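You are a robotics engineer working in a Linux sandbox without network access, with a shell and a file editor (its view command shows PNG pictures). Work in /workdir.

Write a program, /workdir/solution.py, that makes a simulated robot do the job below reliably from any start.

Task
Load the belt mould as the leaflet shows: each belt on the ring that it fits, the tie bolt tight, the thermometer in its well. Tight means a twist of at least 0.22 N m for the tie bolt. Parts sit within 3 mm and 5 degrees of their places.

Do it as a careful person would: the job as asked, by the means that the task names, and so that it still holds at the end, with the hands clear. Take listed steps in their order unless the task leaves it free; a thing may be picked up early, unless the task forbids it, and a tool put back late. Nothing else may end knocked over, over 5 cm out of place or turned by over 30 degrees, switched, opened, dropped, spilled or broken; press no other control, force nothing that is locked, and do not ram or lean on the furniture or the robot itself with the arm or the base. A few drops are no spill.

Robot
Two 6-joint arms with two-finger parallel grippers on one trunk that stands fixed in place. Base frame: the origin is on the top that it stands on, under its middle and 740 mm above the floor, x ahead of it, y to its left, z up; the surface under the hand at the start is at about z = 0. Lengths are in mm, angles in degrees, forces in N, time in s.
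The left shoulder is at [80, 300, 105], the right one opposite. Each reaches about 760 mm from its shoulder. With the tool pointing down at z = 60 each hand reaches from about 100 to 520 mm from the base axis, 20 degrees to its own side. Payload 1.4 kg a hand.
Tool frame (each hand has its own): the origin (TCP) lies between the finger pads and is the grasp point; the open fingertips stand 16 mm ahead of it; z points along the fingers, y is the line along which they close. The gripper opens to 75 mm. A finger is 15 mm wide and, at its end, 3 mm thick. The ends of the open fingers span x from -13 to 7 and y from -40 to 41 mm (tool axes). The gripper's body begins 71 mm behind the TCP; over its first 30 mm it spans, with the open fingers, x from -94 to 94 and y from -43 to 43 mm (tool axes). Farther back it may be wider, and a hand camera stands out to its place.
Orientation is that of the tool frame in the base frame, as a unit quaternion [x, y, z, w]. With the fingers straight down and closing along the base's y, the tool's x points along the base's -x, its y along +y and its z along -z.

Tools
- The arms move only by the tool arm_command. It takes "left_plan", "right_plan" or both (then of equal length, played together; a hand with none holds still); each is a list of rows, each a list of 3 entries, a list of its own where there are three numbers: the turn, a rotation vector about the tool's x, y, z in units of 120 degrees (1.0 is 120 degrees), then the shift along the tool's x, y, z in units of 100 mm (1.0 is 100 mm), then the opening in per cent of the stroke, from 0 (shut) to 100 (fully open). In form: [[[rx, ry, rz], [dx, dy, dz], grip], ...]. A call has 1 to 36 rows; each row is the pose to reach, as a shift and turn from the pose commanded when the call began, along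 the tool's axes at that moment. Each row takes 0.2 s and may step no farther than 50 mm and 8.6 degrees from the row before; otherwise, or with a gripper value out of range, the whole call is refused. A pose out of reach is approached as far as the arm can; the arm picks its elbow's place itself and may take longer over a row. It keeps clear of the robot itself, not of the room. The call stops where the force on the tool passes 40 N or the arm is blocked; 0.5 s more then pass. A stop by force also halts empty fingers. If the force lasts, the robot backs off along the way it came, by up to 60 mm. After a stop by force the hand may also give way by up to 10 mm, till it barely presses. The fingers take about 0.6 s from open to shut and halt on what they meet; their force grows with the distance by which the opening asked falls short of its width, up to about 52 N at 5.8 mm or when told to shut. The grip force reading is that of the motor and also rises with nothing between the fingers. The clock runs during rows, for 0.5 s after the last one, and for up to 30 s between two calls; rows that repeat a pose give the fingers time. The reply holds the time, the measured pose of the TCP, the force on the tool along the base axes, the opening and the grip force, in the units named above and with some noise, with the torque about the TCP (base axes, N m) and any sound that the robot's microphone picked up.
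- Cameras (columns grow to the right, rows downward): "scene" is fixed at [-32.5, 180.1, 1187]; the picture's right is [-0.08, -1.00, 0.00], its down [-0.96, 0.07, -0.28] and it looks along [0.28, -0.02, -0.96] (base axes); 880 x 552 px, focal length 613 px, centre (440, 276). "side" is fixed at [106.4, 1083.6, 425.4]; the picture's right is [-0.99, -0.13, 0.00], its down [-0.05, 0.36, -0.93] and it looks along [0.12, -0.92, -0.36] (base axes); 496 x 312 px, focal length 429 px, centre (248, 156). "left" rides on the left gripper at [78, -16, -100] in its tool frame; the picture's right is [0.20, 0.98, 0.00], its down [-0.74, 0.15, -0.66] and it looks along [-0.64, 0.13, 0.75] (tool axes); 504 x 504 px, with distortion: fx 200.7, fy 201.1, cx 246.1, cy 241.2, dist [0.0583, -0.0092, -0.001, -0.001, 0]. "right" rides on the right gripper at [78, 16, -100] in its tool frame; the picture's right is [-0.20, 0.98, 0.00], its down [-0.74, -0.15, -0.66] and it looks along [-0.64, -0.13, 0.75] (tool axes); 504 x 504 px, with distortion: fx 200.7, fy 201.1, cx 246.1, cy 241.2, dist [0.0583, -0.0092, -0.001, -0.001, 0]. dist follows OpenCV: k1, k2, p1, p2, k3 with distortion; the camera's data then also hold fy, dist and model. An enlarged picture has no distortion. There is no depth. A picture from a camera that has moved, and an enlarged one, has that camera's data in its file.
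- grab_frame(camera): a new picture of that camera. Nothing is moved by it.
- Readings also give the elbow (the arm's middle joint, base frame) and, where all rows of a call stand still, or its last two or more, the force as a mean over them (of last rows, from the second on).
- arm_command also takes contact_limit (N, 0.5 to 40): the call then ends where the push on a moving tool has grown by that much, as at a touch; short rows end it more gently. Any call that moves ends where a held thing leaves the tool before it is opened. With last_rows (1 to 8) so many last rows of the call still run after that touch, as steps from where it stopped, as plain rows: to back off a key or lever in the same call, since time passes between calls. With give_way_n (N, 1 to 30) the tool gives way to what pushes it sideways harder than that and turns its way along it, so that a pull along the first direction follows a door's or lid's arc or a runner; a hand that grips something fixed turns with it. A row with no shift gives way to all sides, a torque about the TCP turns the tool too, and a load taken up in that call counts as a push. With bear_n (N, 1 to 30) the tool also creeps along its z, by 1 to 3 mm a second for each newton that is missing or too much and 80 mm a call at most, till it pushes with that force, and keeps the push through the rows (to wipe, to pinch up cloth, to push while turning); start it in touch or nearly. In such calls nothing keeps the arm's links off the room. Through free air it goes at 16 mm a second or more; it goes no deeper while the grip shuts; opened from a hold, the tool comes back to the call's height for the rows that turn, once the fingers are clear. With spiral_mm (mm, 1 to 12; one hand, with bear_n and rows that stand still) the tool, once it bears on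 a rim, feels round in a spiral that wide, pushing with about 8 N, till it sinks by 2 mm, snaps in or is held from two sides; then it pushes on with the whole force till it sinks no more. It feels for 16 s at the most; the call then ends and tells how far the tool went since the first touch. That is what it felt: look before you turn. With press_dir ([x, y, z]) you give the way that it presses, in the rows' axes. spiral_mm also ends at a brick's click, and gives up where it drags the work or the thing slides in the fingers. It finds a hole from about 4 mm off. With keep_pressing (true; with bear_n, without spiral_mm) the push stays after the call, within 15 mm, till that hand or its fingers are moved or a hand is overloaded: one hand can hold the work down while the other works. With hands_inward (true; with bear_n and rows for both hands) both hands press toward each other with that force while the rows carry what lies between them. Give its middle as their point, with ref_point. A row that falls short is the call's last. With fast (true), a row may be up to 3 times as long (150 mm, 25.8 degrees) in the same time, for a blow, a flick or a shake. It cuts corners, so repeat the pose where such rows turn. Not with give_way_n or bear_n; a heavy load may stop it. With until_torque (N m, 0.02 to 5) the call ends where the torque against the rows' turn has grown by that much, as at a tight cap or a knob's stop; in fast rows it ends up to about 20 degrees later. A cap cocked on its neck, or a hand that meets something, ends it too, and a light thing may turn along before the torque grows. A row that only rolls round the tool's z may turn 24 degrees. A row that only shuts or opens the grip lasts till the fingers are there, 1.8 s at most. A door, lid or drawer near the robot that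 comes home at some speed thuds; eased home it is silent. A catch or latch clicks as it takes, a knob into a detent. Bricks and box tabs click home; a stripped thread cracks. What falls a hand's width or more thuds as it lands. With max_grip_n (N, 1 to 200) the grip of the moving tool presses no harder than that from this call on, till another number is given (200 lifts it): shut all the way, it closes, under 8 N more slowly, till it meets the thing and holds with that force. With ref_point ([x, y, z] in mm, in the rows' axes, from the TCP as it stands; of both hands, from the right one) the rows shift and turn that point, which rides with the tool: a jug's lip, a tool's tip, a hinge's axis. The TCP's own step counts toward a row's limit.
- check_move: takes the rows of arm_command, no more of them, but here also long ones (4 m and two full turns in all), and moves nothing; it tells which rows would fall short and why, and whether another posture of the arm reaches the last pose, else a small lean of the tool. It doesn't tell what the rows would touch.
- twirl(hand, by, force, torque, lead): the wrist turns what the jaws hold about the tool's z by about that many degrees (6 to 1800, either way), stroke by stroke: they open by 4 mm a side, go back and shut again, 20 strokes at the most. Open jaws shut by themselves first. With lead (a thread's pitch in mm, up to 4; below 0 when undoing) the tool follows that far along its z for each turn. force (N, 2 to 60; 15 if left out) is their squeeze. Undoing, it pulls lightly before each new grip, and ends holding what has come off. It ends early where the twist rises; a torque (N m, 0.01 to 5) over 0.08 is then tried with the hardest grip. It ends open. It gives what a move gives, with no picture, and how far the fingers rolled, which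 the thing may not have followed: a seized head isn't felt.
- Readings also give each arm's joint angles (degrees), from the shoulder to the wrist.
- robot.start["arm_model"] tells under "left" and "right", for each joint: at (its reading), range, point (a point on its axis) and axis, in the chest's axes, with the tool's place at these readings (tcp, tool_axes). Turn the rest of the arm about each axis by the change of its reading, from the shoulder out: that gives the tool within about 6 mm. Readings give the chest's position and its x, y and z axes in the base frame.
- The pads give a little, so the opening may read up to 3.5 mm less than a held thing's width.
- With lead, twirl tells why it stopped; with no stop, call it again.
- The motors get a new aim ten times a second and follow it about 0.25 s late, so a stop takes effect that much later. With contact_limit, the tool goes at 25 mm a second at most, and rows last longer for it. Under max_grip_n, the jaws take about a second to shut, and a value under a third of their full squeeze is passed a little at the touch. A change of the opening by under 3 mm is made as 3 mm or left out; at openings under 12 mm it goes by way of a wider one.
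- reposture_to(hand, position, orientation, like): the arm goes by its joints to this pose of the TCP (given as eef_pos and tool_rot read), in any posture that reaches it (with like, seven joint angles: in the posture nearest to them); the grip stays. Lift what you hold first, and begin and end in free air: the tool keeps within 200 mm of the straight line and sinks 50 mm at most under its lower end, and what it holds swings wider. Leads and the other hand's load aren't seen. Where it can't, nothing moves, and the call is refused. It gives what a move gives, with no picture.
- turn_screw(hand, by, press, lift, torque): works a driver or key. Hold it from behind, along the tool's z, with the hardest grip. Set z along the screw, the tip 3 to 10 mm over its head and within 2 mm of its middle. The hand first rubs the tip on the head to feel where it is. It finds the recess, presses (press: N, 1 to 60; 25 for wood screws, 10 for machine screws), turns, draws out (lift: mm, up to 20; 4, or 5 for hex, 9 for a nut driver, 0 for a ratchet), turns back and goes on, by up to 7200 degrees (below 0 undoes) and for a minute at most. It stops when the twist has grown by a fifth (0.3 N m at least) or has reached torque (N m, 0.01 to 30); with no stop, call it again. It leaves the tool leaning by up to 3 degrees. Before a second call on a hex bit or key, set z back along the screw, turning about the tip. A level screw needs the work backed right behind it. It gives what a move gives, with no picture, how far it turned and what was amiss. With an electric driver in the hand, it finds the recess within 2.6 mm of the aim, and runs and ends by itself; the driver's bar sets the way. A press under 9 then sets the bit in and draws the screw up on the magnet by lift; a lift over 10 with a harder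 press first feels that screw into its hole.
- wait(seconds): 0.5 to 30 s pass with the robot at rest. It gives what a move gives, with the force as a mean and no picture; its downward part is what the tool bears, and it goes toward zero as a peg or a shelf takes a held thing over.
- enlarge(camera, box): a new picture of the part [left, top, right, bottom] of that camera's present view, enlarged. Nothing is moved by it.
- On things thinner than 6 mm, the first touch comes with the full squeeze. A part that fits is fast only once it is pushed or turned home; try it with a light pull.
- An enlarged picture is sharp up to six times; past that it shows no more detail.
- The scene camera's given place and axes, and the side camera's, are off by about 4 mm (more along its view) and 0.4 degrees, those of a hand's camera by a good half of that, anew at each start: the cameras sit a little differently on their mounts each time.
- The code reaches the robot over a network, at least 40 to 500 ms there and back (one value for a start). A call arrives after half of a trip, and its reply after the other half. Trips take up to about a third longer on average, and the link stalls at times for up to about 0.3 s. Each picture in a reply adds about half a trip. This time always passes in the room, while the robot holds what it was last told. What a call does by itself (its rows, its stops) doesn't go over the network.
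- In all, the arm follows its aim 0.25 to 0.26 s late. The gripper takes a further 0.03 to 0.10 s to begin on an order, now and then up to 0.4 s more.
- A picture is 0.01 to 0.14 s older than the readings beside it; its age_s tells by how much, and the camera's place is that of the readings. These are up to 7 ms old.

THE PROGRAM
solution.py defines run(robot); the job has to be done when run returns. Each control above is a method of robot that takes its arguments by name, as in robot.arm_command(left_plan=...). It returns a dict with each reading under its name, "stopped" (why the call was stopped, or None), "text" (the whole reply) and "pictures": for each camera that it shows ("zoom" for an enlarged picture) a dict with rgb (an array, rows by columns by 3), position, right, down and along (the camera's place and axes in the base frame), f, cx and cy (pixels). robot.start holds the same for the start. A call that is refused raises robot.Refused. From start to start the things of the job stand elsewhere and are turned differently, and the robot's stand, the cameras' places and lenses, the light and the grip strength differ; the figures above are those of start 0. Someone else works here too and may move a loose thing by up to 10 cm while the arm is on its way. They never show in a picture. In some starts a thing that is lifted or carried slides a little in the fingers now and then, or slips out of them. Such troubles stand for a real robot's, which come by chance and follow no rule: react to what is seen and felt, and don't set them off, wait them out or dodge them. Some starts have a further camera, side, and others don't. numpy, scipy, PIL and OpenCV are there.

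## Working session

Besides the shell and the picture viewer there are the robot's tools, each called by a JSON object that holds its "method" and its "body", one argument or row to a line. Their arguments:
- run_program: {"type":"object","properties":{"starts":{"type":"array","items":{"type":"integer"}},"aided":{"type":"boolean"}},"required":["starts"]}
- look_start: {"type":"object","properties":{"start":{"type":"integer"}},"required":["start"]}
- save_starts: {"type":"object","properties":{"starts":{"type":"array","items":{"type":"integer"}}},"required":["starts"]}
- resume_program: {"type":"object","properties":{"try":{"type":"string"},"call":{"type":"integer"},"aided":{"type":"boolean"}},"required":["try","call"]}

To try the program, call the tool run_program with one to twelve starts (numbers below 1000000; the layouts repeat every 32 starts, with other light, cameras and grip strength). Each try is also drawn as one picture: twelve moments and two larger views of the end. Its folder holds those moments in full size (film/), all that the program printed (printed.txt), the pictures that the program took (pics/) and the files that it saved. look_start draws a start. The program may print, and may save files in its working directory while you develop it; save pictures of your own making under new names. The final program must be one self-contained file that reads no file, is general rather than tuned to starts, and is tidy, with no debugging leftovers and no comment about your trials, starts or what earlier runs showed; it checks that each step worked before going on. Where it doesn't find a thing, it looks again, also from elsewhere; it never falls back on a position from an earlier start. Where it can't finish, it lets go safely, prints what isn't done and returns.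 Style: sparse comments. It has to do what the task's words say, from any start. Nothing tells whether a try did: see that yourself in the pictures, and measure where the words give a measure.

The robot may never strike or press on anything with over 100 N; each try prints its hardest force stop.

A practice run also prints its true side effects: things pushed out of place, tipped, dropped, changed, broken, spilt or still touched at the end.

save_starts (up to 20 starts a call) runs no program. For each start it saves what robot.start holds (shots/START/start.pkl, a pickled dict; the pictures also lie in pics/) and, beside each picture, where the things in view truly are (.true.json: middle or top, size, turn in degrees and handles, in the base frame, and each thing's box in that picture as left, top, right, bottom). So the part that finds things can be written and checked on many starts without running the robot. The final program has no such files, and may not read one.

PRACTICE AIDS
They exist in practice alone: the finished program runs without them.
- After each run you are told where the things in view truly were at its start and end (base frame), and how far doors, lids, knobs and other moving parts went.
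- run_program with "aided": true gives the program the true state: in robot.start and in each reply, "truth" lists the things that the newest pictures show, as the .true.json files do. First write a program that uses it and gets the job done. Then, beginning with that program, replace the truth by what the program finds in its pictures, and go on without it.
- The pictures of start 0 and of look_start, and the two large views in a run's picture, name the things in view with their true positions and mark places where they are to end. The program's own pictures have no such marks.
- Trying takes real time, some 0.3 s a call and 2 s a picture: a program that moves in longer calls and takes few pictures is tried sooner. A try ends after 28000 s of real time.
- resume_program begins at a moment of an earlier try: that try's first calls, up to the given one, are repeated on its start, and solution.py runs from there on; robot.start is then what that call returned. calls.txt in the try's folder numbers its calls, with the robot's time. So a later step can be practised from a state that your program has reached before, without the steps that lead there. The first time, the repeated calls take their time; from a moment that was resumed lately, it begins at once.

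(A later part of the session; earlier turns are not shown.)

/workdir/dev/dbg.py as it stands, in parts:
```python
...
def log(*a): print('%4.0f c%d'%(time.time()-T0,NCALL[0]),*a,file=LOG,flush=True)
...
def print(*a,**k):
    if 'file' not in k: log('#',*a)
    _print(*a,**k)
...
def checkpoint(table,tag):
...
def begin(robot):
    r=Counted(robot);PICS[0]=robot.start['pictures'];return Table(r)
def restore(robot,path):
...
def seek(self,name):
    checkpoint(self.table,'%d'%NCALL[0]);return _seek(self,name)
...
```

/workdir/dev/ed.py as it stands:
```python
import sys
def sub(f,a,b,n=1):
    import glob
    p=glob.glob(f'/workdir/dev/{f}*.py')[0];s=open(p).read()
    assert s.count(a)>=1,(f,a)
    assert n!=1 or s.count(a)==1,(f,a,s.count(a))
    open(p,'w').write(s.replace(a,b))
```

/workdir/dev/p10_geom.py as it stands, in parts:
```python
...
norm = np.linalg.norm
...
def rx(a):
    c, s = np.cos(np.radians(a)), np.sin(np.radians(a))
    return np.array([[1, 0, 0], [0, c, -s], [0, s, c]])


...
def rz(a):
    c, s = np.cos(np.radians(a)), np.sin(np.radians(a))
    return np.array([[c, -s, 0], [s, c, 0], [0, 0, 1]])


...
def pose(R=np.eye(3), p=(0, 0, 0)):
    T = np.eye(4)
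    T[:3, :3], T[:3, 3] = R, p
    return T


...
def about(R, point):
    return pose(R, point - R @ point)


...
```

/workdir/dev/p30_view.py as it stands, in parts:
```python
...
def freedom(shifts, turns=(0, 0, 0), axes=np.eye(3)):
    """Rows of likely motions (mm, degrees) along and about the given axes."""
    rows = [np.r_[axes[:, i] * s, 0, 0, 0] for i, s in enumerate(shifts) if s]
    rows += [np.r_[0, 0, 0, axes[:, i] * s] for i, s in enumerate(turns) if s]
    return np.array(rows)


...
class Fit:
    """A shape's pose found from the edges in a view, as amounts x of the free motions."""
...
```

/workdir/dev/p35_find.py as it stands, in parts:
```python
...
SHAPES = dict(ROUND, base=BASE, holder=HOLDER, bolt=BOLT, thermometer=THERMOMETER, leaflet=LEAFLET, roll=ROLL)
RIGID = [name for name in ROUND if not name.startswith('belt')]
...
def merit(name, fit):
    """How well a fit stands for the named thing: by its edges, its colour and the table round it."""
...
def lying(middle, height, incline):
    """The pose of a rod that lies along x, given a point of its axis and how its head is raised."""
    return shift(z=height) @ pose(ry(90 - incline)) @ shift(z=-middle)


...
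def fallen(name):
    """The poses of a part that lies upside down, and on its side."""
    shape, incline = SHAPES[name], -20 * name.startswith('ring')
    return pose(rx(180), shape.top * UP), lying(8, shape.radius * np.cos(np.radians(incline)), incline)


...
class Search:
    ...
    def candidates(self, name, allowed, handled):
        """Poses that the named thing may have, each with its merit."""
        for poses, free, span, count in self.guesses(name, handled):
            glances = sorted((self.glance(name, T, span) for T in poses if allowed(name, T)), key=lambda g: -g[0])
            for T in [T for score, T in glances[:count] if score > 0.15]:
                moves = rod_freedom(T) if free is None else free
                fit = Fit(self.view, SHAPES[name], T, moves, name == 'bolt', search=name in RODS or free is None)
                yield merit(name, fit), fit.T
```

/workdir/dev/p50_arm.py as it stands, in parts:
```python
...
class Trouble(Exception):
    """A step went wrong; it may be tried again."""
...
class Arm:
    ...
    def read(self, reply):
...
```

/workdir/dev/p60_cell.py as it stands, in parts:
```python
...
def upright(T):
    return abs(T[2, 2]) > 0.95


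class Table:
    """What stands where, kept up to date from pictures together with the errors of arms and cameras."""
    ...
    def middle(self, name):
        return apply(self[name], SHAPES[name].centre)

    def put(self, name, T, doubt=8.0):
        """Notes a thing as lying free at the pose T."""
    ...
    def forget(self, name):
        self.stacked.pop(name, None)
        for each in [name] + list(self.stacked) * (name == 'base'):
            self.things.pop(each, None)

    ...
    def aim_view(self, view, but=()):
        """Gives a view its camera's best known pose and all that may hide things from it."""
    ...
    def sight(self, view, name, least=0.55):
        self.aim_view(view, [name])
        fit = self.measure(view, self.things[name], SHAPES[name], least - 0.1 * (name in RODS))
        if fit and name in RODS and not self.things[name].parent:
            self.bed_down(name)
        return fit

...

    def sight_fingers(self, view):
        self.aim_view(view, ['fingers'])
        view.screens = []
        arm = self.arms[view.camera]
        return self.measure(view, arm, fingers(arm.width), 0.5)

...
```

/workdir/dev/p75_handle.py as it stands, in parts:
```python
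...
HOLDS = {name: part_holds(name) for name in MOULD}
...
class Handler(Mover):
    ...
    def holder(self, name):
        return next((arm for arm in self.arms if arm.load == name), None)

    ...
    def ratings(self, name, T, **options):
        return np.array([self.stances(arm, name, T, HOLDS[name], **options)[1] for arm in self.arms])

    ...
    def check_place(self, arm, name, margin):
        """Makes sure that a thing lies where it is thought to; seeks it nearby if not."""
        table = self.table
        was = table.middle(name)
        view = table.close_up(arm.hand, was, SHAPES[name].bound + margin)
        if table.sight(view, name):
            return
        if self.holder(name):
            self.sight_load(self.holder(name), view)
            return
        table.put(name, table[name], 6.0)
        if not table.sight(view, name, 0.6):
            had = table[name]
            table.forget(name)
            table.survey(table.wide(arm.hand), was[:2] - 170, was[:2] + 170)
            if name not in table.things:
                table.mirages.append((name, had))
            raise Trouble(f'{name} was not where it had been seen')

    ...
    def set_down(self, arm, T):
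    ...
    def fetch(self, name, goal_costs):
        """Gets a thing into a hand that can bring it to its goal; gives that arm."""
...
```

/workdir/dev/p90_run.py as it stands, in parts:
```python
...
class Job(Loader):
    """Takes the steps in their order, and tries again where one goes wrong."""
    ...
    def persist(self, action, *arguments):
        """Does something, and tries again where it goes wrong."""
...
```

```bash
cd /workdir; cat > /tmp/e.py <<'E'
exec(open('/workdir/dev/ed.py').read())
sub('p35','''                yield merit(name, fit), fit.T''','''                yield merit(name, fit) * (0.92 if name in RIGID and T[2, 2] < 0.5 else 1), fit.T''')
sub('p60','''    def sight_fingers(self, view):''','''    def check_way_up(self, view, name):
        """Notes a loose part as lying the other way round, if that fits a view better."""
        self.aim_view(view, [name])
        T = self[name]
        turned = about(rx(180) if upright(T) else rz(180), self.middle(name)) @ T
        as_noted, other = [Fit(view, SHAPES[name], S, freedom((4, 4, 2), (1, 1, 5))).support for S in (T, turned)]
        if other > max(as_noted + 0.08, 0.6):
            self.put(name, turned, 4.0)

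    def sight_fingers(self, view):''')
sub('p75','''        if table.sight(view, name):
            return
        if self.holder(name):''','''        if name in RIGID and name in table.handled and not self.holder(name):
            table.check_way_up(view, name)
        if table.sight(view, name):
            return
        if self.holder(name):''')
E
python /tmp/e.py
cat >> dev/dbg.py <<'E'
_cwu=Table.check_way_up
def check_way_up(self,view,name):
    z=self[name][:3,2].copy();sup=[];init=Fit.__init__
    def spy(f,*a,**k): init(f,*a,**k);sup.append(round(f.support,2))
    Fit.__init__=spy
    try: _cwu(self,view,name)
    finally: Fit.__init__=init
    log('  way up',name,sup,z,'->',self[name][:3,2])
Table.check_way_up=check_way_up
E
cat > dev/e101.py <<'E'
def run(robot):
    job=Job(restore(robot,'/workdir/runs/048_start236/ck_190.pkl'));job.table.handled={'ring 42'}
    while 'ring 42' not in job.table.stacked and job.persist(job.take_step): pass
E
./mk e101; sed -n 186,192p runs/048_start236/calls.txt
```

```text
186 536.9 s arm_command
187 538.6 s arm_command
188 541.9 s arm_command
189 543.2 s arm_command
190 544.8 s arm_command
191 551.0 s arm_command
192 551.3 s grab_frame
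```

{"method": "resume_program", "body": {
  "try": "048_start236",
  "call": 190,
  "aided": true
}}

```text
start 236: the program ran to its end; ended at 667 s after 44 calls; force stops 0; side effects: none; picture: runs/049_start236/film.png
truly, at the start (base frame, mm): largest mould ring middle [297.0, 253.0, 13.0], turned -46.0 degrees; uncured belt middle [364.0, -287.0, 6.0], turned -12.0 degrees; large mould ring middle [85.0, 151.0, 13.0], turned -20.0 degrees; uncured belt middle [448.0, -190.0, 6.0], turned 143.0 degrees; medium mould ring middle [355.0, 72.0, 13.0], turned -45.0 degrees; uncured belt middle [605.0, -383.0, 6.0], turned 84.0 degrees; small mould ring middle [185.0, 79.0, 13.0], turned -97.0 degrees; uncured belt middle [161.0, -85.0, 6.0], turned 53.0 degrees; smallest mould ring middle [447.0, 63.0, 13.0], turned -51.0 degrees; uncured belt middle [362.0, -537.0, 6.0], turned -72.0 degrees; mould cover middle [462.0, -53.0, 10.0], turned 115.0 degrees; thrust collar middle [211.0, -199.0, 8.0], turned -4.0 degrees; dial thermometer middle [573.0, -593.0, 34.0], turned -170.0 degrees; tie bolt middle [229.0, -541.0, 12.0], turned -170.0 degrees; bolt holder middle [455.0, -430.0, 45.0], turned -90.0 degrees; mould base middle [305.0, -100.0, 24.0], turned -90.0 degrees
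truly, at the end (base frame, mm): largest mould ring middle [305.0, -100.0, 31.0], turned -97.0 degrees; uncured belt middle [306.0, -100.0, 32.0], turned 13.0 degrees; large mould ring middle [306.0, -100.0, 52.0], turned -101.0 degrees; uncured belt middle [305.0, -100.0, 53.0], turned 168.0 degrees; medium mould ring middle [306.0, -100.0, 73.0], turned -58.0 degrees; uncured belt middle [307.0, -100.0, 74.0], turned 130.0 degrees; small mould ring middle [307.0, -100.0, 94.0], turned 123.0 degrees; uncured belt middle [161.0, -85.0, 6.0], turned 53.0 degrees; smallest mould ring middle [447.0, 63.0, 13.0], turned -51.0 degrees; uncured belt middle [362.0, -537.0, 6.0], turned -72.0 degrees; mould cover middle [462.0, -53.0, 10.0], turned 115.0 degrees; thrust collar middle [211.0, -199.0, 8.0], turned -4.0 degrees; dial thermometer middle [573.0, -593.0, 34.0], turned -170.0 degrees; tie bolt middle [229.0, -541.0, 12.0], turned -170.0 degrees; mould base middle [305.0, -100.0, 24.0], turned -90.0 degrees; leaflet middle [616.0, -41.0, 133.0], turned -91.0 degrees
```

```bash
cd /workdir; cut -c1-190 runs/049_start236/log.txt | grep -v "settle" | head -70; ./vv 049 300 4 200-240
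```

```text
 400 c190 checkpoint 190
 400 c190 >> look_from_above ['ring 42']
 419 c201    see scene ring 42 OK sup 0.85 sh 1.00 moved [-0.1  0.4 -0.1] 0.0
 419 c201 survey scene 1s [('ring 42', array([167.,  17.,  13.]))] missing []
 419 c201 >> stack ring 42
 419 c201 plan ring 42 0.3s direct [0.2 0.1] stations 24
 419 c201 pick ring 42 left axis [-0.2  0.   1. ] at [-0.8  0.   5.1]
 430 c204   way up ring 42 [0.82, 0.22] [ 0. -0. -1.] -> [ 0. -0. -1.]
 430 c204    see left ring 42 OK sup 0.75 sh 1.00 moved [ 0.4  1.1 -1.7] 0.3
 434 c206   way up ring 42 [0.95, 0.24] [ 0. -0. -1.] -> [ 0. -0. -1.]
 434 c206    see left ring 42 OK sup 0.95 sh 1.00 moved [-0.5  0.2 -0.2] 0.2
 439 c208   grip (0,) {'max_grip_n': 35} 41.3 32.3
 442 c209   TRUE small mould ri 0 [164.  22.  13.] -> [164.  23.  50.] tilt 179
 449 c210   TRUE small mould ri 0 [164.  23.  50.] -> [227.  30. 196.] tilt 91
 455 c212    see left ring 42 OK sup 0.93 sh 0.93 moved [ 0.3  0.6 -0.2] 0.4
 455 c212 pick ring 42 right axis [-0.2  0.  -1. ] at [ 1.8  0.  26.7]
 469 c215    see right ring 42 OK sup 0.88 sh 0.97 moved [ 1.3 -0.7 -0. ] 0.4
 475 c217    see right ring 42 OK sup 0.89 sh 0.96 moved [ 0.2 -0.1 -0.2] 0.1
 492 c221   grip (0,) {'max_grip_n': 30} 33.1 25.7
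 493 c222   grip (np.float64(62.0),) {} 62.2 0.1
 510 c225   TRUE small mould ri 0 [228.  31. 195.] -> [309. -98. 123.] tilt 2
 514 c226   TRUE small mould ri 0 [309. -98. 123.] -> [ 305. -100.  119.] tilt 1
 515 c227    see right belt 54 OK sup 0.90 sh 0.45 moved [ 0.7  0.  -0.2] 0.1
 516 c227    see right ring 48 OK sup 0.88 sh 0.50 moved [0.2 0.  0.1] 0.1
 516 c227    see right belt 48 OK sup 0.96 sh 0.44 moved [ 0.6  0.3 -0.8] 0.1
 516 c227    see right ring 42 OK sup 0.89 sh 0.91 moved [ 0.2 -0.1  0. ] 0.5
 520 c228   TRUE small mould ri 0 [ 305. -100.  119.] -> [ 306. -100.  101.] tilt 0
 526 c230    see right belt 54 OK sup 0.88 sh 0.38 moved [ 0.6 -0.1 -0.5] 0.0
 527 c230    see right ring 48 OK sup 0.87 sh 0.38 moved [-0.  -0.1  0.2] 0.1
 527 c230    see right belt 48 OK sup 0.88 sh 0.41 moved [-0.  -0.1 -0.3] 0.1
 527 c230    see right ring 42 OK sup 0.89 sh 0.91 moved [-0. -0.  0.] 0.0
 535 c231   TRUE small mould ri 0 [ 306. -100.  102.] -> [ 307. -100.   94.] tilt 0
 536 c232   grip (np.float64(46.0),) {} 46.1 0.0
 541 c234    see right belt 54 OK sup 0.91 sh 0.48 moved [-0.1  0.  -0.3] 0.1
 541 c234    see right ring 48 OK sup 0.90 sh 0.26 moved [0.1 0.1 0.1] 0.0
 541 c234    see right belt 48 OK sup 0.77 sh 0.41 moved [-0.1 -0.  -0.2] 0.1
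 541 c234    see right ring 42 OK sup 0.88 sh 1.00 moved [ 0.2 -0.1  0.7] 0.1
 541 c234 ring 42 right seated True [ 0.1 -0.1  0. ]
```

View /workdir/m.png

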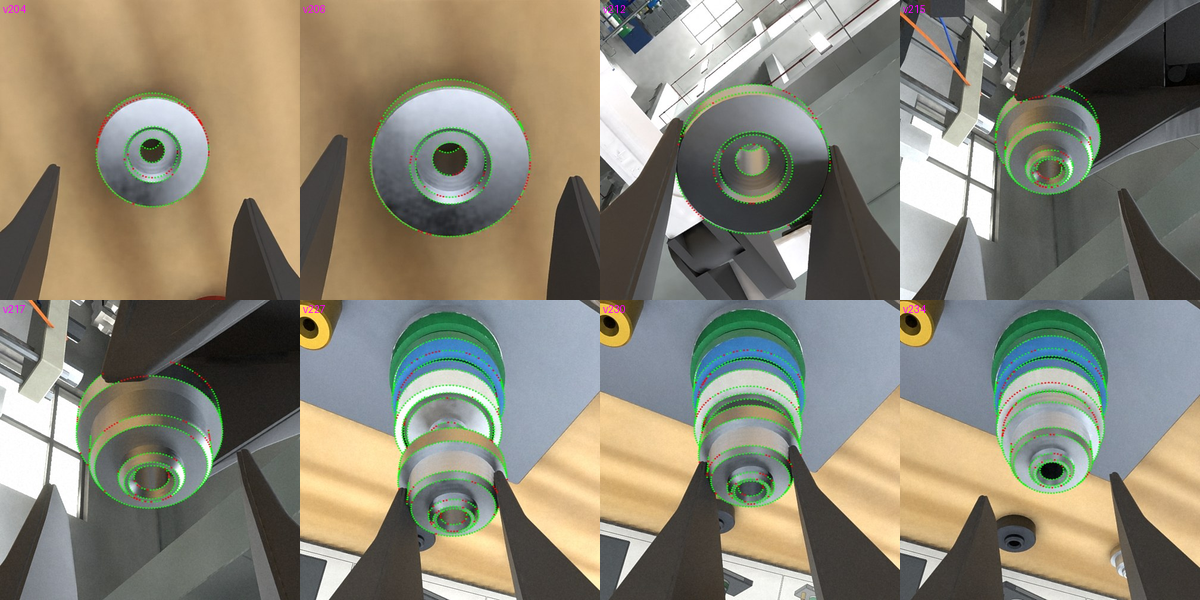

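```bash
cd /workdir; cat > dev/e102.py <<'E'
def run(robot):
    job=Job(begin(robot));t=job.table
    job.persist(job.unfold);job.persist(job.get_ready)
    def bring(name,kind):
        if not job.seek(name): raise Trouble('not found '+name)
        log('  found',name,t[name][:3,2],t.middle(name))
        if kind=='side': att=[pose(rz(y))@lying(8,SHAPES[name].radius,0) for y in range(0,360,45)]
        elif kind=='down': att=[fallen(name)[0]]*3
        else: att=None
        rests=job.rests(name,att);costs=np.array([job.ratings(name,T,backs=(2,35)) for T in rests])
        arm=job.holder(name) or job.fetch(name,costs.min(0))
        a,h=job.arms.index(arm),HOLDS[name].index(arm.hold)
        try: job.set_down(arm,rests[costs[:,a,h].argmin()])
        except Trouble as e:
            if arm.load: raise
            print('after release',e)
        t.forget(name);checkpoint(t,'%d'%NCALL[0])
    names=sorted(['ring 36','cover','collar','ring 42'],key=lambda n:min(norm(t.middle(n)-a.foot) for a in job.arms))[:3]
    for i,name in enumerate(names):
        for kind in (['side','up'],['side','down','up'],['side','up'])[i]:
            log('=====',name,kind);job.persist(bring,name,kind)
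E
./mk e102
```

```text
(no output)
```

{"method": "run_program", "body": {
  "starts": [3,40,17,9],
  "aided": true
}}

```text
start 3: the program ran to its end; ended at 1011 s after 343 calls; force stops 0; side effects: none; picture: runs/050_start3/film.png
truly, at the start (base frame, mm): largest mould ring middle [191.0, 438.0, 13.0], turned -91.0 degrees; uncured belt middle [164.0, -91.0, 6.0], turned 21.0 degrees; large mould ring middle [160.0, 27.0, 13.0], turned -130.0 degrees; uncured belt middle [370.0, -231.0, 6.0], turned 83.0 degrees; medium mould ring middle [264.0, 182.0, 13.0], turned -27.0 degrees; uncured belt middle [314.0, -421.0, 6.0], turned 158.0 degrees; small mould ring middle [353.0, 171.0, 13.0], turned 23.0 degrees; uncured belt middle [460.0, -106.0, 6.0], turned 76.0 degrees; smallest mould ring middle [184.0, 275.0, 13.0], turned -7.0 degrees; uncured belt middle [412.0, 96.0, 6.0], turned -11.0 degrees; mould cover middle [457.0, 172.0, 10.0], turned 13.0 degrees; thrust collar middle [380.0, 318.0, 8.0], turned 33.0 degrees; dial thermometer middle [291.0, -130.0, 34.0], turned -44.0 degrees; tie bolt middle [201.0, -187.0, 12.0], turned -109.0 degrees; bolt holder middle [455.0, -330.0, 45.0], turned -90.0 degrees; mould base middle [305.0, 0.0, 24.0], turned -90.0 degrees
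truly, at the end (base frame, mm): largest mould ring middle [191.0, 438.0, 13.0], turned -91.0 degrees; uncured belt middle [164.0, -91.0, 6.0], turned 21.0 degrees; large mould ring middle [160.0, 27.0, 13.0], turned -130.0 degrees; uncured belt middle [370.0, -231.0, 6.0], turned 83.0 degrees; medium mould ring middle [264.0, 182.0, 13.0], turned -27.0 degrees; uncured belt middle [314.0, -421.0, 6.0], turned 158.0 degrees; small mould ring middle [365.0, 180.0, 13.0], turned 157.0 degrees; uncured belt middle [460.0, -106.0, 6.0], turned 76.0 degrees; smallest mould ring middle [140.0, 117.0, 13.0], turned -76.0 degrees; uncured belt middle [412.0, 96.0, 6.0], turned -11.0 degrees; mould cover middle [457.0, 172.0, 10.0], turned 13.0 degrees; thrust collar middle [281.0, -50.0, 32.0], turned -94.0 degrees; dial thermometer middle [291.0, -130.0, 34.0], turned -44.0 degrees; tie bolt middle [201.0, -187.0, 12.0], turned -109.0 degrees; mould base middle [305.0, 0.0, 24.0], turned -90.0 degrees; leaflet middle [634.0, 39.0, 133.0], turned -93.0 degrees
after release ring 36 was not where it had been seen
no hand can take collar
no hand can take collar
no hand can take collar
no hand can take collar
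no hand can take collar
no hand can take collar
no hand can take collar
no hand can take collar
no hand can take collar
no hand can take collar
left arm cannot reach
no hand can take collar
right arm cannot bring collar to its place
no hand can take collar
right arm cannot bring collar to its place
right arm cannot bring collar to its place
no hand can take collar
right arm cannot bring collar to its place
right arm cannot bring collar to its place
no hand can take collar
after release ring 42 was not where it had been seen

start 40: the program ran to its end; ended at 1531 s after 592 calls; force stops 0; side effects: none; picture: runs/050_start40/film.png
truly, at the start (base frame, mm): largest mould ring middle [421.0, 331.0, 13.0], turned -57.0 degrees; uncured belt middle [467.0, 53.0, 6.0], turned 120.0 degrees; large mould ring middle [474.0, 435.0, 13.0], turned -121.0 degrees; uncured belt middle [359.0, -176.0, 6.0], turned 66.0 degrees; medium mould ring middle [130.0, 479.0, 13.0], turned 172.0 degrees; uncured belt middle [260.0, -415.0, 6.0], turned -82.0 degrees; small mould ring middle [186.0, 90.0, 13.0], turned -43.0 degrees; uncured belt middle [445.0, 145.0, 6.0], turned 49.0 degrees; smallest mould ring middle [307.0, 293.0, 13.0], turned -5.0 degrees; uncured belt middle [332.0, -327.0, 6.0], turned 171.0 degrees; mould cover middle [369.0, 495.0, 10.0], turned -35.0 degrees; thrust collar middle [192.0, 259.0, 8.0], turned 22.0 degrees; dial thermometer middle [227.0, -27.0, 34.0], turned -30.0 degrees; tie bolt middle [445.0, 143.0, 17.0], turned 81.0 degrees; bolt holder middle [455.0, -230.0, 45.0], turned -90.0 degrees; mould base middle [305.0, 100.0, 24.0], turned -90.0 degrees
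truly, at the end (base frame, mm): 
right arm cannot reach
something keeps the hand from collar
no hand can take collar
no hand can take collar
left arm cannot bring collar to its place
left arm cannot bring collar to its place
no hand can take collar
left arm cannot bring collar to its place
left arm cannot bring collar to its place
no hand can take collar
not found ring 36
no hand can take ring 36
no hand can take ring 36
no hand can take ring 36
no hand can take ring 36
no hand can take ring 36
no hand can take ring 36
no hand can take ring 36
no hand can take ring 36
no hand can take ring 36
after release ring 42 was not where it had been seen

start 17: the program ran to its end; ended at 750 s after 310 calls; force stops 0; side effects: none; picture: runs/050_start17/film.png
truly, at the start (base frame, mm): largest mould ring middle [156.0, 243.0, 13.0], turned 154.0 degrees; uncured belt middle [250.0, -166.0, 6.0], turned -96.0 degrees; large mould ring middle [190.0, 143.0, 13.0], turned -109.0 degrees; uncured belt middle [373.0, -261.0, 6.0], turned -85.0 degrees; medium mould ring middle [246.0, 351.0, 13.0], turned -171.0 degrees; uncured belt middle [113.0, -55.0, 6.0], turned -153.0 degrees; small mould ring middle [393.0, -38.0, 13.0], turned -42.0 degrees; uncured belt middle [201.0, -34.0, 6.0], turned -91.0 degrees; smallest mould ring middle [186.0, 35.0, 13.0], turned -122.0 degrees; uncured belt middle [449.0, 222.0, 6.0], turned -110.0 degrees; mould cover middle [411.0, 294.0, 10.0], turned -34.0 degrees; thrust collar middle [340.0, 495.0, 8.0], turned -111.0 degrees; dial thermometer middle [334.0, -83.0, 19.0], turned -104.0 degrees; tie bolt middle [321.0, -202.0, 12.0], turned -8.0 degrees; bolt holder middle [455.0, -230.0, 45.0],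 turned -90.0 degrees; mould base middle [305.0, 100.0, 24.0], turned -90.0 degrees
truly, at the end (base frame, mm): largest mould ring middle [156.0, 243.0, 13.0], turned 154.0 degrees; uncured belt middle [250.0, -166.0, 6.0], turned -96.0 degrees; large mould ring middle [190.0, 143.0, 13.0], turned -109.0 degrees; uncured belt middle [373.0, -261.0, 6.0], turned -85.0 degrees; medium mould ring middle [246.0, 351.0, 13.0], turned -171.0 degrees; uncured belt middle [113.0, -55.0, 6.0], turned -153.0 degrees; small mould ring middle [393.0, -38.0, 13.0], turned -42.0 degrees; uncured belt middle [201.0, -34.0, 6.0], turned -91.0 degrees; smallest mould ring middle [153.0, 38.0, 13.0], turned 138.0 degrees; uncured belt middle [449.0, 222.0, 6.0], turned -110.0 degrees; mould cover middle [423.0, 39.0, 10.0], turned -145.0 degrees; thrust collar middle [198.0, 17.0, 8.0], turned -16.0 degrees; dial thermometer middle [334.0, -83.0, 19.0], turned -104.0 degrees; tie bolt middle [321.0, -202.0, 12.0], turned -8.0 degrees; mould base middle [305.0, 100.0, 24.0], turned -90.0 degrees; leaflet middle [635.0, 181.0, 133.0], turned -89.0 degrees
not found ring 36
no hand can take collar
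no hand can take collar
no hand can take collar
no hand can take collar
no hand can take collar
no hand can take collar
no hand can take collar
no hand can take collar
no hand can take collar
no hand can take collar
no hand can take collar
no hand can take collar
no hand can take collar
no hand can take collar
no hand can take collar
no hand can take collar
no hand can take collar
no hand can take collar
no hand can take collar
no hand can take collar
after release collar was not where it had been seen
left arm: held back
left arm cannot bring cover to its place
left arm: held back
left arm: held back
left arm cannot bring cover to its place
left arm cannot bring cover to its place
something keeps the hand from cover

start 9: the program ran to its end; ended at 5299 s after 2395 calls; force stops 0; side effects: none; picture: runs/050_start9/film.png
truly, at the start (base frame, mm): largest mould ring middle [210.0, 86.0, 13.0], turned -127.0 degrees; uncured belt middle [607.0, -279.0, 6.0], turned 141.0 degrees; large mould ring middle [233.0, -203.0, 13.0], turned -17.0 degrees; uncured belt middle [221.0, -316.0, 6.0], turned -26.0 degrees; medium mould ring middle [84.0, 76.0, 13.0], turned 52.0 degrees; uncured belt middle [428.0, -30.0, 6.0], turned 100.0 degrees; small mould ring middle [16.0, 127.0, 13.0], turned 115.0 degrees; uncured belt middle [147.0, -180.0, 6.0], turned 31.0 degrees; smallest mould ring middle [83.0, -46.0, 13.0], turned -32.0 degrees; uncured belt middle [351.0, -208.0, 6.0], turned 108.0 degrees; mould cover middle [144.0, 157.0, 10.0], turned -101.0 degrees; thrust collar middle [-26.0, -83.0, 8.0], turned 84.0 degrees; dial thermometer middle [497.0, -171.0, 34.0], turned -39.0 degrees; tie bolt middle [544.0, -219.0, 12.0],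 turned -165.0 degrees; leaflet middle [492.0, 173.0, 133.0], turned -49.0 degrees; bolt holder middle [619.0, -185.0, 45.0], turned -43.0 degrees
truly, at the end (base frame, mm): largest mould ring middle [210.0, 86.0, 13.0], turned -127.0 degrees; uncured belt middle [607.0, -279.0, 6.0], turned 141.0 degrees; large mould ring middle [233.0, -203.0, 13.0], turned -17.0 degrees; uncured belt middle [221.0, -316.0, 6.0], turned -26.0 degrees; medium mould ring middle [84.0, 76.0, 13.0], turned 52.0 degrees; uncured belt middle [428.0, -30.0, 6.0], turned 99.0 degrees; small mould ring middle [159.0, 17.0, 27.0], turned 125.0 degrees; uncured belt middle [147.0, -180.0, 6.0], turned 31.0 degrees; smallest mould ring middle [83.0, -46.0, 13.0], turned -32.0 degrees; uncured belt middle [351.0, -208.0, 6.0], turned 108.0 degrees; mould cover middle [159.0, 17.0, 10.0], turned 153.0 degrees; thrust collar middle [331.0, 60.0, 8.0], turned 53.0 degrees; dial thermometer middle [497.0, -171.0, 34.0], turned -39.0 degrees; tie bolt middle [544.0, -219.0, 12.0], turned -165.0 degrees; mould base middle [286.0, -67.0, 24.0], turned -45.0 degrees; leaflet middle [476.0, 165.0, 133.0], turned -45.0 degrees
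ring 42 was not where it had been seen
ring 42 was not where it had been seen
ring 42 was not where it had been seen
not found ring 42
not found ring 42
ring 42 was not where it had been seen
not found ring 42
not found ring 42
ring 42 was not where it had been seen
not found ring 42
not found ring 42
not found ring 42
not found ring 42
not found ring 42
not found ring 42
not found ring 42
not found ring 42
not found ring 42
not found ring 42
not found ring 42
not found ring 42
not found ring 42
not found ring 42
not found ring 42
not found ring 42
not found ring 42
not found ring 42
not found ring 42
not found ring 42
not found ring 42
no hand can take collar
no hand can take collar
no hand can take collar
no hand can take collar
no hand can take collar
no hand can take collar
no hand can take collar
no hand can take collar
no hand can take collar
no hand can take collar
```

```bash
cd /workdir; for s in 3 17; do echo "#### $s"; grep -E "=====|found|TRUE|# |pick|way up|set_down|survey" runs/050_start$s/log.txt | grep -v "recover" | awk '{k=$3" "$4" "$5" "$6" "$7; if(k!=p) print; p=k}' | sed -n '3,200p' | cut -c1-130 | head -90; done
```

```text
#### 3
 153 c53 ===== ring 36 side
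 153 c53   found ring 36 [0. 0. 1.] [188.8 270.3  13. ]
 153 c53 pick ring 36 right axis [-0.8  0.  -0.6] at [14.3  0.  21.3]
 193 c65   TRUE smallest mould 0 [186. 275.  13.] -> [185. 272.  42.] tilt 1
 193 c65 >> set_down right [ 276.2 -208.5   18. ]
 209 c66   TRUE smallest mould 0 [185. 272.  42.] -> [ 276. -217.   41.] tilt 87
 213 c67   TRUE smallest mould 0 [ 276. -217.   41.] -> [ 275. -218.   38.] tilt 87
 243 c76   way up ring 36 [0.28, 0.27] [ 0.7 -0.7  0. ] -> [ 0.7 -0.7  0. ]
 245 c77 survey right 1s [] missing ['ring 36']
 245 c77 # after release ring 36 was not where it had been seen
 245 c77 ===== ring 36 up
 265 c88 survey scene 1s [] missing ['ring 36']
 287 c100 survey scene 2s [('ring 36', array([ 284., -221.,   15.]))] missing []
 287 c100   found ring 36 [ 0.4 -0.8 -0.3] [ 283.8 -220.8   15.5]
 288 c100 pick ring 36 left axis [-0.7  0.   0.7] at [0.5 0.  5.8]
 309 c105   way up ring 36 [0.94, 0.24] [ 0.4 -0.8 -0.3] -> [ 0.4 -0.8 -0.3]
 314 c107   way up ring 36 [0.97, 0.26] [ 0.4 -0.8 -0.3] -> [ 0.4 -0.8 -0.3]
 328 c112   TRUE smallest mould 0 [ 277. -217.   15.] -> [ 277. -217.   64.] tilt 110
 339 c114   TRUE smallest mould 0 [224.  30. 194.] -> [224.  31. 199.] tilt 90
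 341 c115 pick ring 36 right axis [-0.1  0.  -1. ] at [ 0.1  0.  26.5]
 379 c124 >> set_down right [160.3 115.3   0. ]
 396 c126   TRUE smallest mould 0 [225.  31. 199.] -> [157. 119.  41.] tilt 1
 401 c127   TRUE smallest mould 0 [157. 119.  41.] -> [156. 118.  35.] tilt 1
 408 c129   TRUE smallest mould 0 [156. 119.  35.] -> [156. 119.  13.] tilt 0
 413 c132   way up ring 36 [0.95, 0.33] [0. 0. 1.] -> [0. 0. 1.]
 414 c132 ===== collar side
 414 c132   found collar [0. 0. 1.] [383.5 314.5   8. ]
 414 c132 pick collar left axis [-0.7  0.  -0.7] at [ 7.5  0.  17. ]
 443 c142   TRUE thrust collar 0 [380. 319.   8.] -> [374. 319.  45.] tilt 2
 443 c142 >> set_down left [189.9 107.8  14. ]
 450 c143   TRUE thrust collar 0 [374. 319.  45.] -> [190. 121.  37.] tilt 89
 454 c144   TRUE thrust collar 0 [190. 121.  37.] -> [185. 121.  39.] tilt 89
 460 c146   TRUE thrust collar 0 [185. 121.  39.] -> [187. 120.  23.] tilt 90
 466 c148   TRUE smallest mould 0 [154. 119.  13.] -> [140. 117.  13.] tilt 0
 466 c148   TRUE thrust collar 0 [188. 120.  24.] -> [187. 120.  14.] tilt 90
 471 c150   way up collar [0.86, 0.72] [0. 1. 0.] -> [0. 1. 0.]
 471 c150 ===== collar down
 492 c161 survey scene 1s [('ring 36', array([144., 113.,  13.]))] missing ['collar']
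 514 c173 survey scene 1s [] missing ['collar']
 565 c201 survey left 1s [('collar', array([191., 116.,  14.]))] missing []
 565 c201   found collar [-0. -1.  0.] [191.2 116.1  13.8]
 566 c201 # no hand can take collar
 566 c201   found collar [-0. -1.  0.] [191.2 116.1  13.8]
 567 c201 # no hand can take collar
 567 c201   found collar [-0. -1.  0.] [191.2 116.1  13.8]
 569 c201 # no hand can take collar
 569 c201   found collar [-0. -1.  0.] [191.2 116.1  13.8]
 570 c201 # no hand can take collar
 570 c201   found collar [-0. -1.  0.] [191.2 116.1  13.8]
 571 c201 # no hand can take collar
 571 c201   found collar [-0. -1.  0.] [191.2 116.1  13.8]
 572 c201 # no hand can take collar
 572 c201   found collar [-0. -1.  0.] [191.2 116.1  13.8]
 574 c201 # no hand can take collar
 574 c201   found collar [-0. -1.  0.] [191.2 116.1  13.8]
 575 c201 # no hand can take collar
 575 c201   found collar [-0. -1.  0.] [191.2 116.1  13.8]
 577 c201 # no hand can take collar
 577 c201   found collar [-0. -1.  0.] [191.2 116.1  13.8]
 578 c201 # no hand can take collar
 578 c201 ===== collar up
 578 c201   found collar [-0. -1.  0.] [191.2 116.1  13.8]
 579 c201 pick collar left axis [-0.9  0.   0.3] at [1.3 0.  7. ]
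 591 c204   way up collar [0.5, 0.96] [-0. -1.  0.] -> [0. 1. 0.]
 591 c204 # left arm cannot reach
 591 c204   found collar [-0.  1.  0.] [190.7 115.5  13.6]
 592 c204 pick collar right axis [-0.9  0.   0.3] at [1.3 0.  7. ]
 605 c208   way up collar [0.93, 0.63] [-0.  1.  0.] -> [-0.  1.  0.]
 610 c210   way up collar [0.96, 0.7] [-0.  1. -0.] -> [-0.  1. -0.]
 616 c213   TRUE thrust collar 0 [186. 120.  14.] -> [185. 116.  47.] tilt 92
 618 c214   TRUE thrust collar 0 [185. 116.  47.] -> [236. -22. 197.] tilt 90
 622 c215   TRUE thrust collar 0 [236. -22. 197.] -> [239. -28. 197.] tilt 90
 624 c216 # no hand can take collar
 626 c217   found collar [-0.4  0.9 -0. ] [243.3 -30.7 197.3]
 626 c217 >> set_down right [190.3 -34.1   0. ]
 626 c217 # right arm cannot bring collar to its place
 628 c218 >> set_down right [460.2  -2.9  14.4]
 632 c219   TRUE thrust collar 0 [239. -28. 197.] -> [446.   4.  42.] tilt 91
 636 c220   TRUE thrust collar 0 [446.   4.  42.] -> [447.   3.  37.] tilt 91
 643 c222   TRUE thrust collar 0 [447.   3.  37.] -> [452.   6.  14.] tilt 91
 648 c225   way up collar [0.91, 0.63] [-0.4  0.9 -0. ] -> [-0.4  0.9 -0. ]
 649 c225   found collar [-0.4  0.9 -0. ] [457.2   4.1  14.2]
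 649 c225 pick collar right axis [-0.9  0.   0.3] at [1.3 0.  7. ]
 654 c228   way up collar [0.89, 0.64] [-0.4  0.9 -0. ] -> [-0.4  0.9 -0. ]
 659 c230   way up collar [0.94, 0.66] [-0.4  0.9 -0. ] -> [-0.4  0.9 -0. ]
 666 c233   TRUE thrust collar 0 [451.   5.  14.] -> [445.   1.  45.] tilt 90
 670 c234   TRUE thrust collar 0 [445.   1.  45.] -> [239. -23. 198.] tilt 89
 674 c235   TRUE thrust collar 0 [239. -23. 198.] -> [238. -27. 197.] tilt 90
 676 c236 # no hand can take collar
 678 c237   found collar [-0.4  0.9 -0. ] [242.4 -29.5 196.8]
#### 17
 107 c39   found ring 36 [0. 0. 1.] [185.4  37.2  13. ]
 107 c39 pick ring 36 right axis [-0.8  0.  -0.6] at [14.3  0.  21.3]
 132 c48   TRUE smallest mould 0 [186.  35.  13.] -> [185.  31.  51.] tilt 1
 132 c48 >> set_down right [148.9  47.4  18. ]
 141 c49   TRUE smallest mould 0 [185.  31.  51.] -> [156.  34.  41.] tilt 88
 155 c52   TRUE smallest mould 0 [158.  34.  39.] -> [157.  36.  19.] tilt 89
 156 c53   TRUE smallest mould 0 [157.  36.  19.] -> [160.  33.  15.] tilt 110
 161 c55   way up ring 36 [0.29, 0.29] [ 0.7 -0.7  0. ] -> [ 0.7 -0.7  0. ]
 161 c55 ===== ring 36 up
 179 c66 survey scene 1s [] missing ['ring 36']
 247 c106 survey right 1s [] missing ['ring 36']
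 253 c109 survey right 0s [] missing ['ring 36']
 260 c112 survey right 1s [] missing ['ring 36']
 274 c116 survey left 1s [] missing ['ring 36']
 290 c120 survey right 1s [] missing ['ring 36']
 309 c127 survey left 0s [] missing ['ring 36']
 316 c130 survey left 1s [] missing ['ring 36']
 339 c138 survey right 1s [] missing ['ring 36']
 339 c138 # not found ring 36
 355 c149 survey scene 1s [] missing ['ring 36']
 374 c161 survey scene 2s [] missing ['ring 36']
 396 c173 survey scene 2s [('ring 36', array([159.,  36.,  15.]))] missing []
 396 c173   found ring 36 [ 0.7 -0.7 -0.4] [159.1  35.9  14.7]
 397 c173 pick ring 36 left axis [-0.9  0.   0.3] at [1.3 0.  7. ]
 408 c177   way up ring 36 [0.87, 0.34] [ 0.7 -0.7 -0.4] -> [ 0.7 -0.7 -0.4]
 412 c179   way up ring 36 [0.96, 0.31] [ 0.7 -0.7 -0.4] -> [ 0.7 -0.7 -0.4]
 418 c182   TRUE smallest mould 0 [160.  33.  15.] -> [160.  34.  55.] tilt 111
 425 c184   TRUE smallest mould 0 [238.  20. 197.] -> [241.  22. 197.] tilt 90
 427 c185 pick ring 36 right axis [-0.  0. -1.] at [-1.5  0.  26. ]
 456 c195 >> set_down right [154.2  42.5  -0. ]
 475 c197   TRUE smallest mould 0 [242.  21. 198.] -> [155.  41.  39.] tilt 1
 485 c200   TRUE smallest mould 0 [155.  42.  39.] -> [155.  40.  13.] tilt 0
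 490 c203   way up ring 36 [0.93, 0.31] [0. 0. 1.] -> [0. 0. 1.]
 490 c203 ===== collar side
 490 c203   found collar [0. 0. 1.] [340.1 497.7   8. ]
 491 c203 # no hand can take collar
 491 c203   found collar [0. 0. 1.] [340.1 497.7   8. ]
 492 c203 # no hand can take collar
 492 c203   found collar [0. 0. 1.] [340.1 497.7   8. ]
 493 c203 # no hand can take collar
 493 c203   found collar [0. 0. 1.] [340.1 497.7   8. ]
 493 c203 # no hand can take collar
 493 c203   found collar [0. 0. 1.] [340.1 497.7   8. ]
 494 c203 # no hand can take collar
 494 c203   found collar [0. 0. 1.] [340.1 497.7   8. ]
 495 c203 # no hand can take collar
 495 c203   found collar [0. 0. 1.] [340.1 497.7   8. ]
 495 c203 # no hand can take collar
 495 c203   found collar [0. 0. 1.] [340.1 497.7   8. ]
 496 c203 # no hand can take collar
 496 c203   found collar [0. 0. 1.] [340.1 497.7   8. ]
 497 c203 # no hand can take collar
 497 c203   found collar [0. 0. 1.] [340.1 497.7   8. ]
 498 c203 # no hand can take collar
 498 c203 ===== collar down
 498 c203   found collar [0. 0. 1.] [340.1 497.7   8. ]
 498 c203 # no hand can take collar
 498 c203   found collar [0. 0. 1.] [340.1 497.7   8. ]
 499 c203 # no hand can take collar
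 499 c203   found collar [0. 0. 1.] [340.1 497.7   8. ]
 500 c203 # no hand can take collar
 500 c203   found collar [0. 0. 1.] [340.1 497.7   8. ]
 500 c203 # no hand can take collar
 500 c203   found collar [0. 0. 1.] [340.1 497.7   8. ]
 501 c203 # no hand can take collar
 501 c203   found collar [0. 0. 1.] [340.1 497.7   8. ]
 502 c203 # no hand can take collar
 502 c203   found collar [0. 0. 1.] [340.1 497.7   8. ]
 502 c203 # no hand can take collar
 502 c203   found collar [0. 0. 1.] [340.1 497.7   8. ]
 503 c203 # no hand can take collar
 503 c203   found collar [0. 0. 1.] [340.1 497.7   8. ]
 504 c203 # no hand can take collar
 504 c203   found collar [0. 0. 1.] [340.1 497.7   8. ]
 504 c203 # no hand can take collar
 504 c203 ===== collar up
 504 c203   found collar [0. 0. 1.] [340.1 497.7   8. ]
 505 c203 pick collar left axis [-0.2  0.  -1. ] at [ 0.4  0.  18.9]
 535 c214   TRUE thrust collar 0 [340. 495.   8.] -> [338. 494.  46.] tilt 1
 535 c214 >> set_down left [154.1  42.4  -0. ]
 542 c215   TRUE thrust collar 0 [338. 494.  46.] -> [157.  39.  37.] tilt 0
 546 c216   TRUE thrust collar 0 [157.  39.  37.] -> [154.  41.  32.] tilt 0
 552 c218   TRUE thrust collar 0 [154.  41.  32.] -> [154.  40.  29.] tilt 0
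 557 c221   way up collar [0.37, 0.27] [0. 0. 1.] -> [0. 0. 1.]
 560 c222 survey left 1s [] missing ['ring 36', 'collar']
 560 c222 # after release collar was not where it had been seen
 560 c222 ===== cover side
 560 c222   found cover [0. 0. 1.] [410.7 296.7   9.5]
 561 c222 pick cover left axis [-0.2  0.  -1. ] at [ 0.4  0.  18.9]
 577 c230   TRUE mould cover 0 [411. 295.  10.] -> [407. 295.  43.] tilt 1
```

```bash
cd /workdir; for s in 40 9; do echo "#### $s"; grep -E "=====|TRUE|# |pick|way up|set_down|survey" runs/050_start$s/log.txt | grep -v "recover" | grep -v -E "survey (left|right) .s \[\]" | awk '{k=$3" "$4" "$5" "$6; if(k!=p) print; p=k}' | sed -n '3,200p' | cut -c1-120 | head -52; done
```

```text
#### 40
  91 c38 survey scene 1s [] missing ['ring 48']
 265 c104 survey left 0s [('ring 48', array([123., 482.,  13.]))] missing []
 265 c104 ===== collar side
 265 c104 pick collar right axis [-0.7  0.  -0.7] at [ 7.5  0.  17. ]
 293 c115   TRUE thrust collar 0 [193. 259.   8.] -> [191. 253.  33.] tilt 2
 293 c115 >> set_down right [144.7 -72.3  14. ]
 307 c116   TRUE thrust collar 0 [191. 253.  33.] -> [ 143. -122.   88.] tilt 49
 338 c124   way up collar [0.86, 0.79] [ 0.7 -0.7  0. ] -> [ 0.7 -0.7  0. ]
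 338 c124 ===== collar up
 357 c135 survey scene 1s [] missing ['collar']
 475 c190 survey right 1s [('collar', array([151., -75.,  14.]))] missing []
 476 c190 pick collar right axis [-0.9  0.   0.3] at [1.3 0.  7. ]
 483 c193   way up collar [0.5, 0.96] [-0.7  0.7 -0. ] -> [ 0.7 -0.7 -0. ]
 483 c193 # right arm cannot reach
 483 c193 pick collar right axis [-0.7  0.  -0.7] at [ 7.5  0.  17. ]
 496 c197   way up collar [0.8, 0.67] [ 0.7 -0.7 -0. ] -> [ 0.7 -0.7 -0. ]
 500 c199   way up collar [0.95, 0.8] [ 0.7 -0.7 -0. ] -> [ 0.7 -0.7 -0. ]
 503 c200 # something keeps the hand from collar
 506 c201 pick collar left axis [-0.9  0.   0.3] at [1.3 0.  7. ]
 524 c206   way up collar [0.89, 0.64] [ 0.7 -0.7 -0. ] -> [ 0.7 -0.7 -0. ]
 528 c208   way up collar [0.98, 0.7] [ 0.7 -0.7 -0. ] -> [ 0.7 -0.7 -0. ]
 535 c211   TRUE thrust collar 0 [156. -76.  14.] -> [160. -67.  46.] tilt 91
 545 c214 # no hand can take collar
 547 c215 >> set_down left [149.7  11.   14.4]
 550 c216   TRUE thrust collar 0 [248.  29. 197.] -> [157.   3.  44.] tilt 90
 566 c222   way up collar [0.9, 0.63] [-0.4 -0.9 -0. ] -> [-0.4 -0.9 -0. ]
 567 c222 pick collar left axis [-0.9  0.   0.3] at [1.3 0.  7. ]
 572 c225   way up collar [0.88, 0.64] [-0.4 -0.9 -0. ] -> [-0.4 -0.9 -0. ]
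 576 c227   way up collar [0.95, 0.67] [-0.4 -0.9 -0. ] -> [-0.4 -0.9 -0. ]
 582 c230   TRUE thrust collar 0 [151.   5.  14.] -> [149.   9.  52.] tilt 91
 591 c233 # no hand can take collar
 593 c234 >> set_down left [150.4  10.6   0. ]
 593 c234 # left arm cannot bring collar to its place
 595 c235 >> set_down left [150.4  10.6   0. ]
 595 c235 # left arm cannot bring collar to its place
 597 c236 >> set_down left [150.4  10.6  14.4]
 601 c237   TRUE thrust collar 0 [248.  30. 197.] -> [158.   3.  43.] tilt 90
 616 c243   way up collar [0.88, 0.64] [-0.4 -0.9  0. ] -> [-0.4 -0.9  0. ]
 617 c243 pick collar left axis [-0.9  0.   0.3] at [1.3 0.  7. ]
 622 c246   way up collar [0.91, 0.65] [-0.4 -0.9 -0. ] -> [-0.4 -0.9 -0. ]
 626 c248   way up collar [0.96, 0.71] [-0.4 -0.9 -0. ] -> [-0.4 -0.9 -0. ]
 633 c251   TRUE thrust collar 0 [154.   2.  14.] -> [153.   5.  52.] tilt 91
 642 c254 # no hand can take collar
 645 c255 >> set_down left [150.3  10.7   0. ]
 645 c255 # left arm cannot bring collar to its place
 647 c256 >> set_down left [150.3  10.7   0. ]
 647 c256 # left arm cannot bring collar to its place
 648 c257 >> set_down left [150.3  10.7  14.3]
 652 c258   TRUE thrust collar 0 [249.  29. 197.] -> [157.   1.  43.] tilt 90
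 668 c264   way up collar [0.91, 0.63] [-0.4 -0.9  0. ] -> [-0.4 -0.9  0. ]
 669 c264 pick collar left axis [-0.9  0.   0.3] at [1.3 0.  7. ]
 675 c267   way up collar [0.89, 0.63] [-0.4 -0.9 -0. ] -> [-0.4 -0.9 -0. ]
#### 9
 116 c39 pick cover right axis [-0.7  0.  -0.7] at [ 7.5  0.  17. ]
 137 c47   TRUE mould cover 0 [144. 157.  10.] -> [143. 148.  38.] tilt 3
 137 c47 >> set_down right [322.7  68.6  19. ]
 149 c48   TRUE mould cover 0 [143. 148.  38.] -> [329.  57.  41.] tilt 88
 171 c54   way up cover [0.82, 0.41] [ 0.7 -0.7  0. ] -> [ 0.7 -0.7  0. ]
 171 c54 ===== cover up
 192 c65 survey scene 1s [] missing ['cover']
 274 c108 survey left 1s [('cover', array([331.,  63.,  19.]))] missing []
 274 c108 pick cover left axis [-0.9  0.   0.3] at [1.3 0.  7. ]
 282 c111   way up cover [0.8, 0.47] [ 0.7 -0.7  0. ] -> [ 0.7 -0.7  0. ]
 289 c113   way up cover [0.91, 0.53] [ 0.7 -0.7 -0. ] -> [ 0.7 -0.7 -0. ]
 295 c116   TRUE mould cover 0 [332.  61.  19.] -> [328.  64.  52.] tilt 92
 309 c119 pick cover right axis [-0.1  0.  -1. ] at [-0.6  0.  18.5]
 343 c128 >> set_down right [158.3  20.    0. ]
 366 c130   TRUE mould cover 0 [241.  27. 191.] -> [160.  16.  34.] tilt 0
 384 c136   way up cover [0.79, 0.56] [0. 0. 1.] -> [0. 0. 1.]
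 385 c136 ===== ring 42 side
 386 c136 pick ring 42 left axis [-0.3  0.  -1. ] at [ 3.5  0.  26.8]
 417 c145   TRUE small mould ri 0 [ 16. 127.  13.] -> [ 17. 129.  54.] tilt 1
 417 c145 >> set_down left [158.3  20.3   0. ]
 423 c146   TRUE small mould ri 0 [ 17. 129.  54.] -> [156.  23.  37.] tilt 1
 440 c152   way up ring 42 [0.91, 0.45] [0. 0. 1.] -> [0. 0. 1.]
 448 c153 # ring 42 was not where it had been seen
 472 c164 survey scene 2s [('ring 42', array([154.,  20.,  13.]))] missing ['cover']
 473 c164 pick ring 42 right axis [-0.8  0.  -0.6] at [14.3  0.  21.3]
 482 c167   way up ring 42 [0.24, 0.41] [0. 0. 1.] -> [0. 0. 1.]
 487 c168 # ring 42 was not where it had been seen
 505 c179 survey scene 2s [] missing ['ring 42', 'cover']
 525 c191 survey scene 1s [] missing ['ring 42', 'cover']
 549 c203 survey scene 2s [] missing ['ring 42', 'cover']
 566 c215 survey scene 1s [('ring 42', array([154.,  20.,  13.]))] missing ['cover']
 567 c215 pick ring 42 right axis [-0.8  0.  -0.6] at [14.3  0.  21.3]
 577 c219   way up ring 42 [0.24, 0.41] [0. 0. 1.] -> [0. 0. 1.]
 582 c220 # ring 42 was not where it had been seen
 602 c231 survey scene 2s [] missing ['ring 42', 'cover']
 704 c278 survey right 3s [('cover', array([171.,  44.,  10.]))] missing ['ring 42']
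 785 c304 survey right 1s [('roll', array([ 916., -253.,   20.]))] missing ['ring 42']
 785 c304 # not found ring 42
 801 c315 survey scene 1s [] missing ['ring 42']
 997 c388 # not found ring 42
1021 c399 survey scene 1s [('ring 42', array([154.,  20.,  13.]))] missing []
1022 c399 pick ring 42 left axis [-0.7  0.  -0.7] at [13.1  0.  22.6]
1039 c402   way up ring 42 [0.16, 0.44] [0. 0. 1.] -> [0. 0. 1.]
1044 c403 # ring 42 was not where it had been seen
1072 c414 survey scene 1s [] missing ['ring 42']
1278 c487 # not found ring 42
1297 c498 survey scene 1s [] missing ['ring 42']
1478 c571 # not found ring 42
1493 c582 survey scene 1s [] missing ['ring 42']
1538 c606 survey scene 1s [('ring 42', array([153.,  22.,  18.]))] missing []
1538 c606 pick ring 42 right axis [-0.9  0.   0.3] at [1.3 0.  7. ]
1550 c610   way up ring 42 [0.27, 0.14] [-0.8  0.4 -0.4] -> [-0.8  0.4 -0.4]
```

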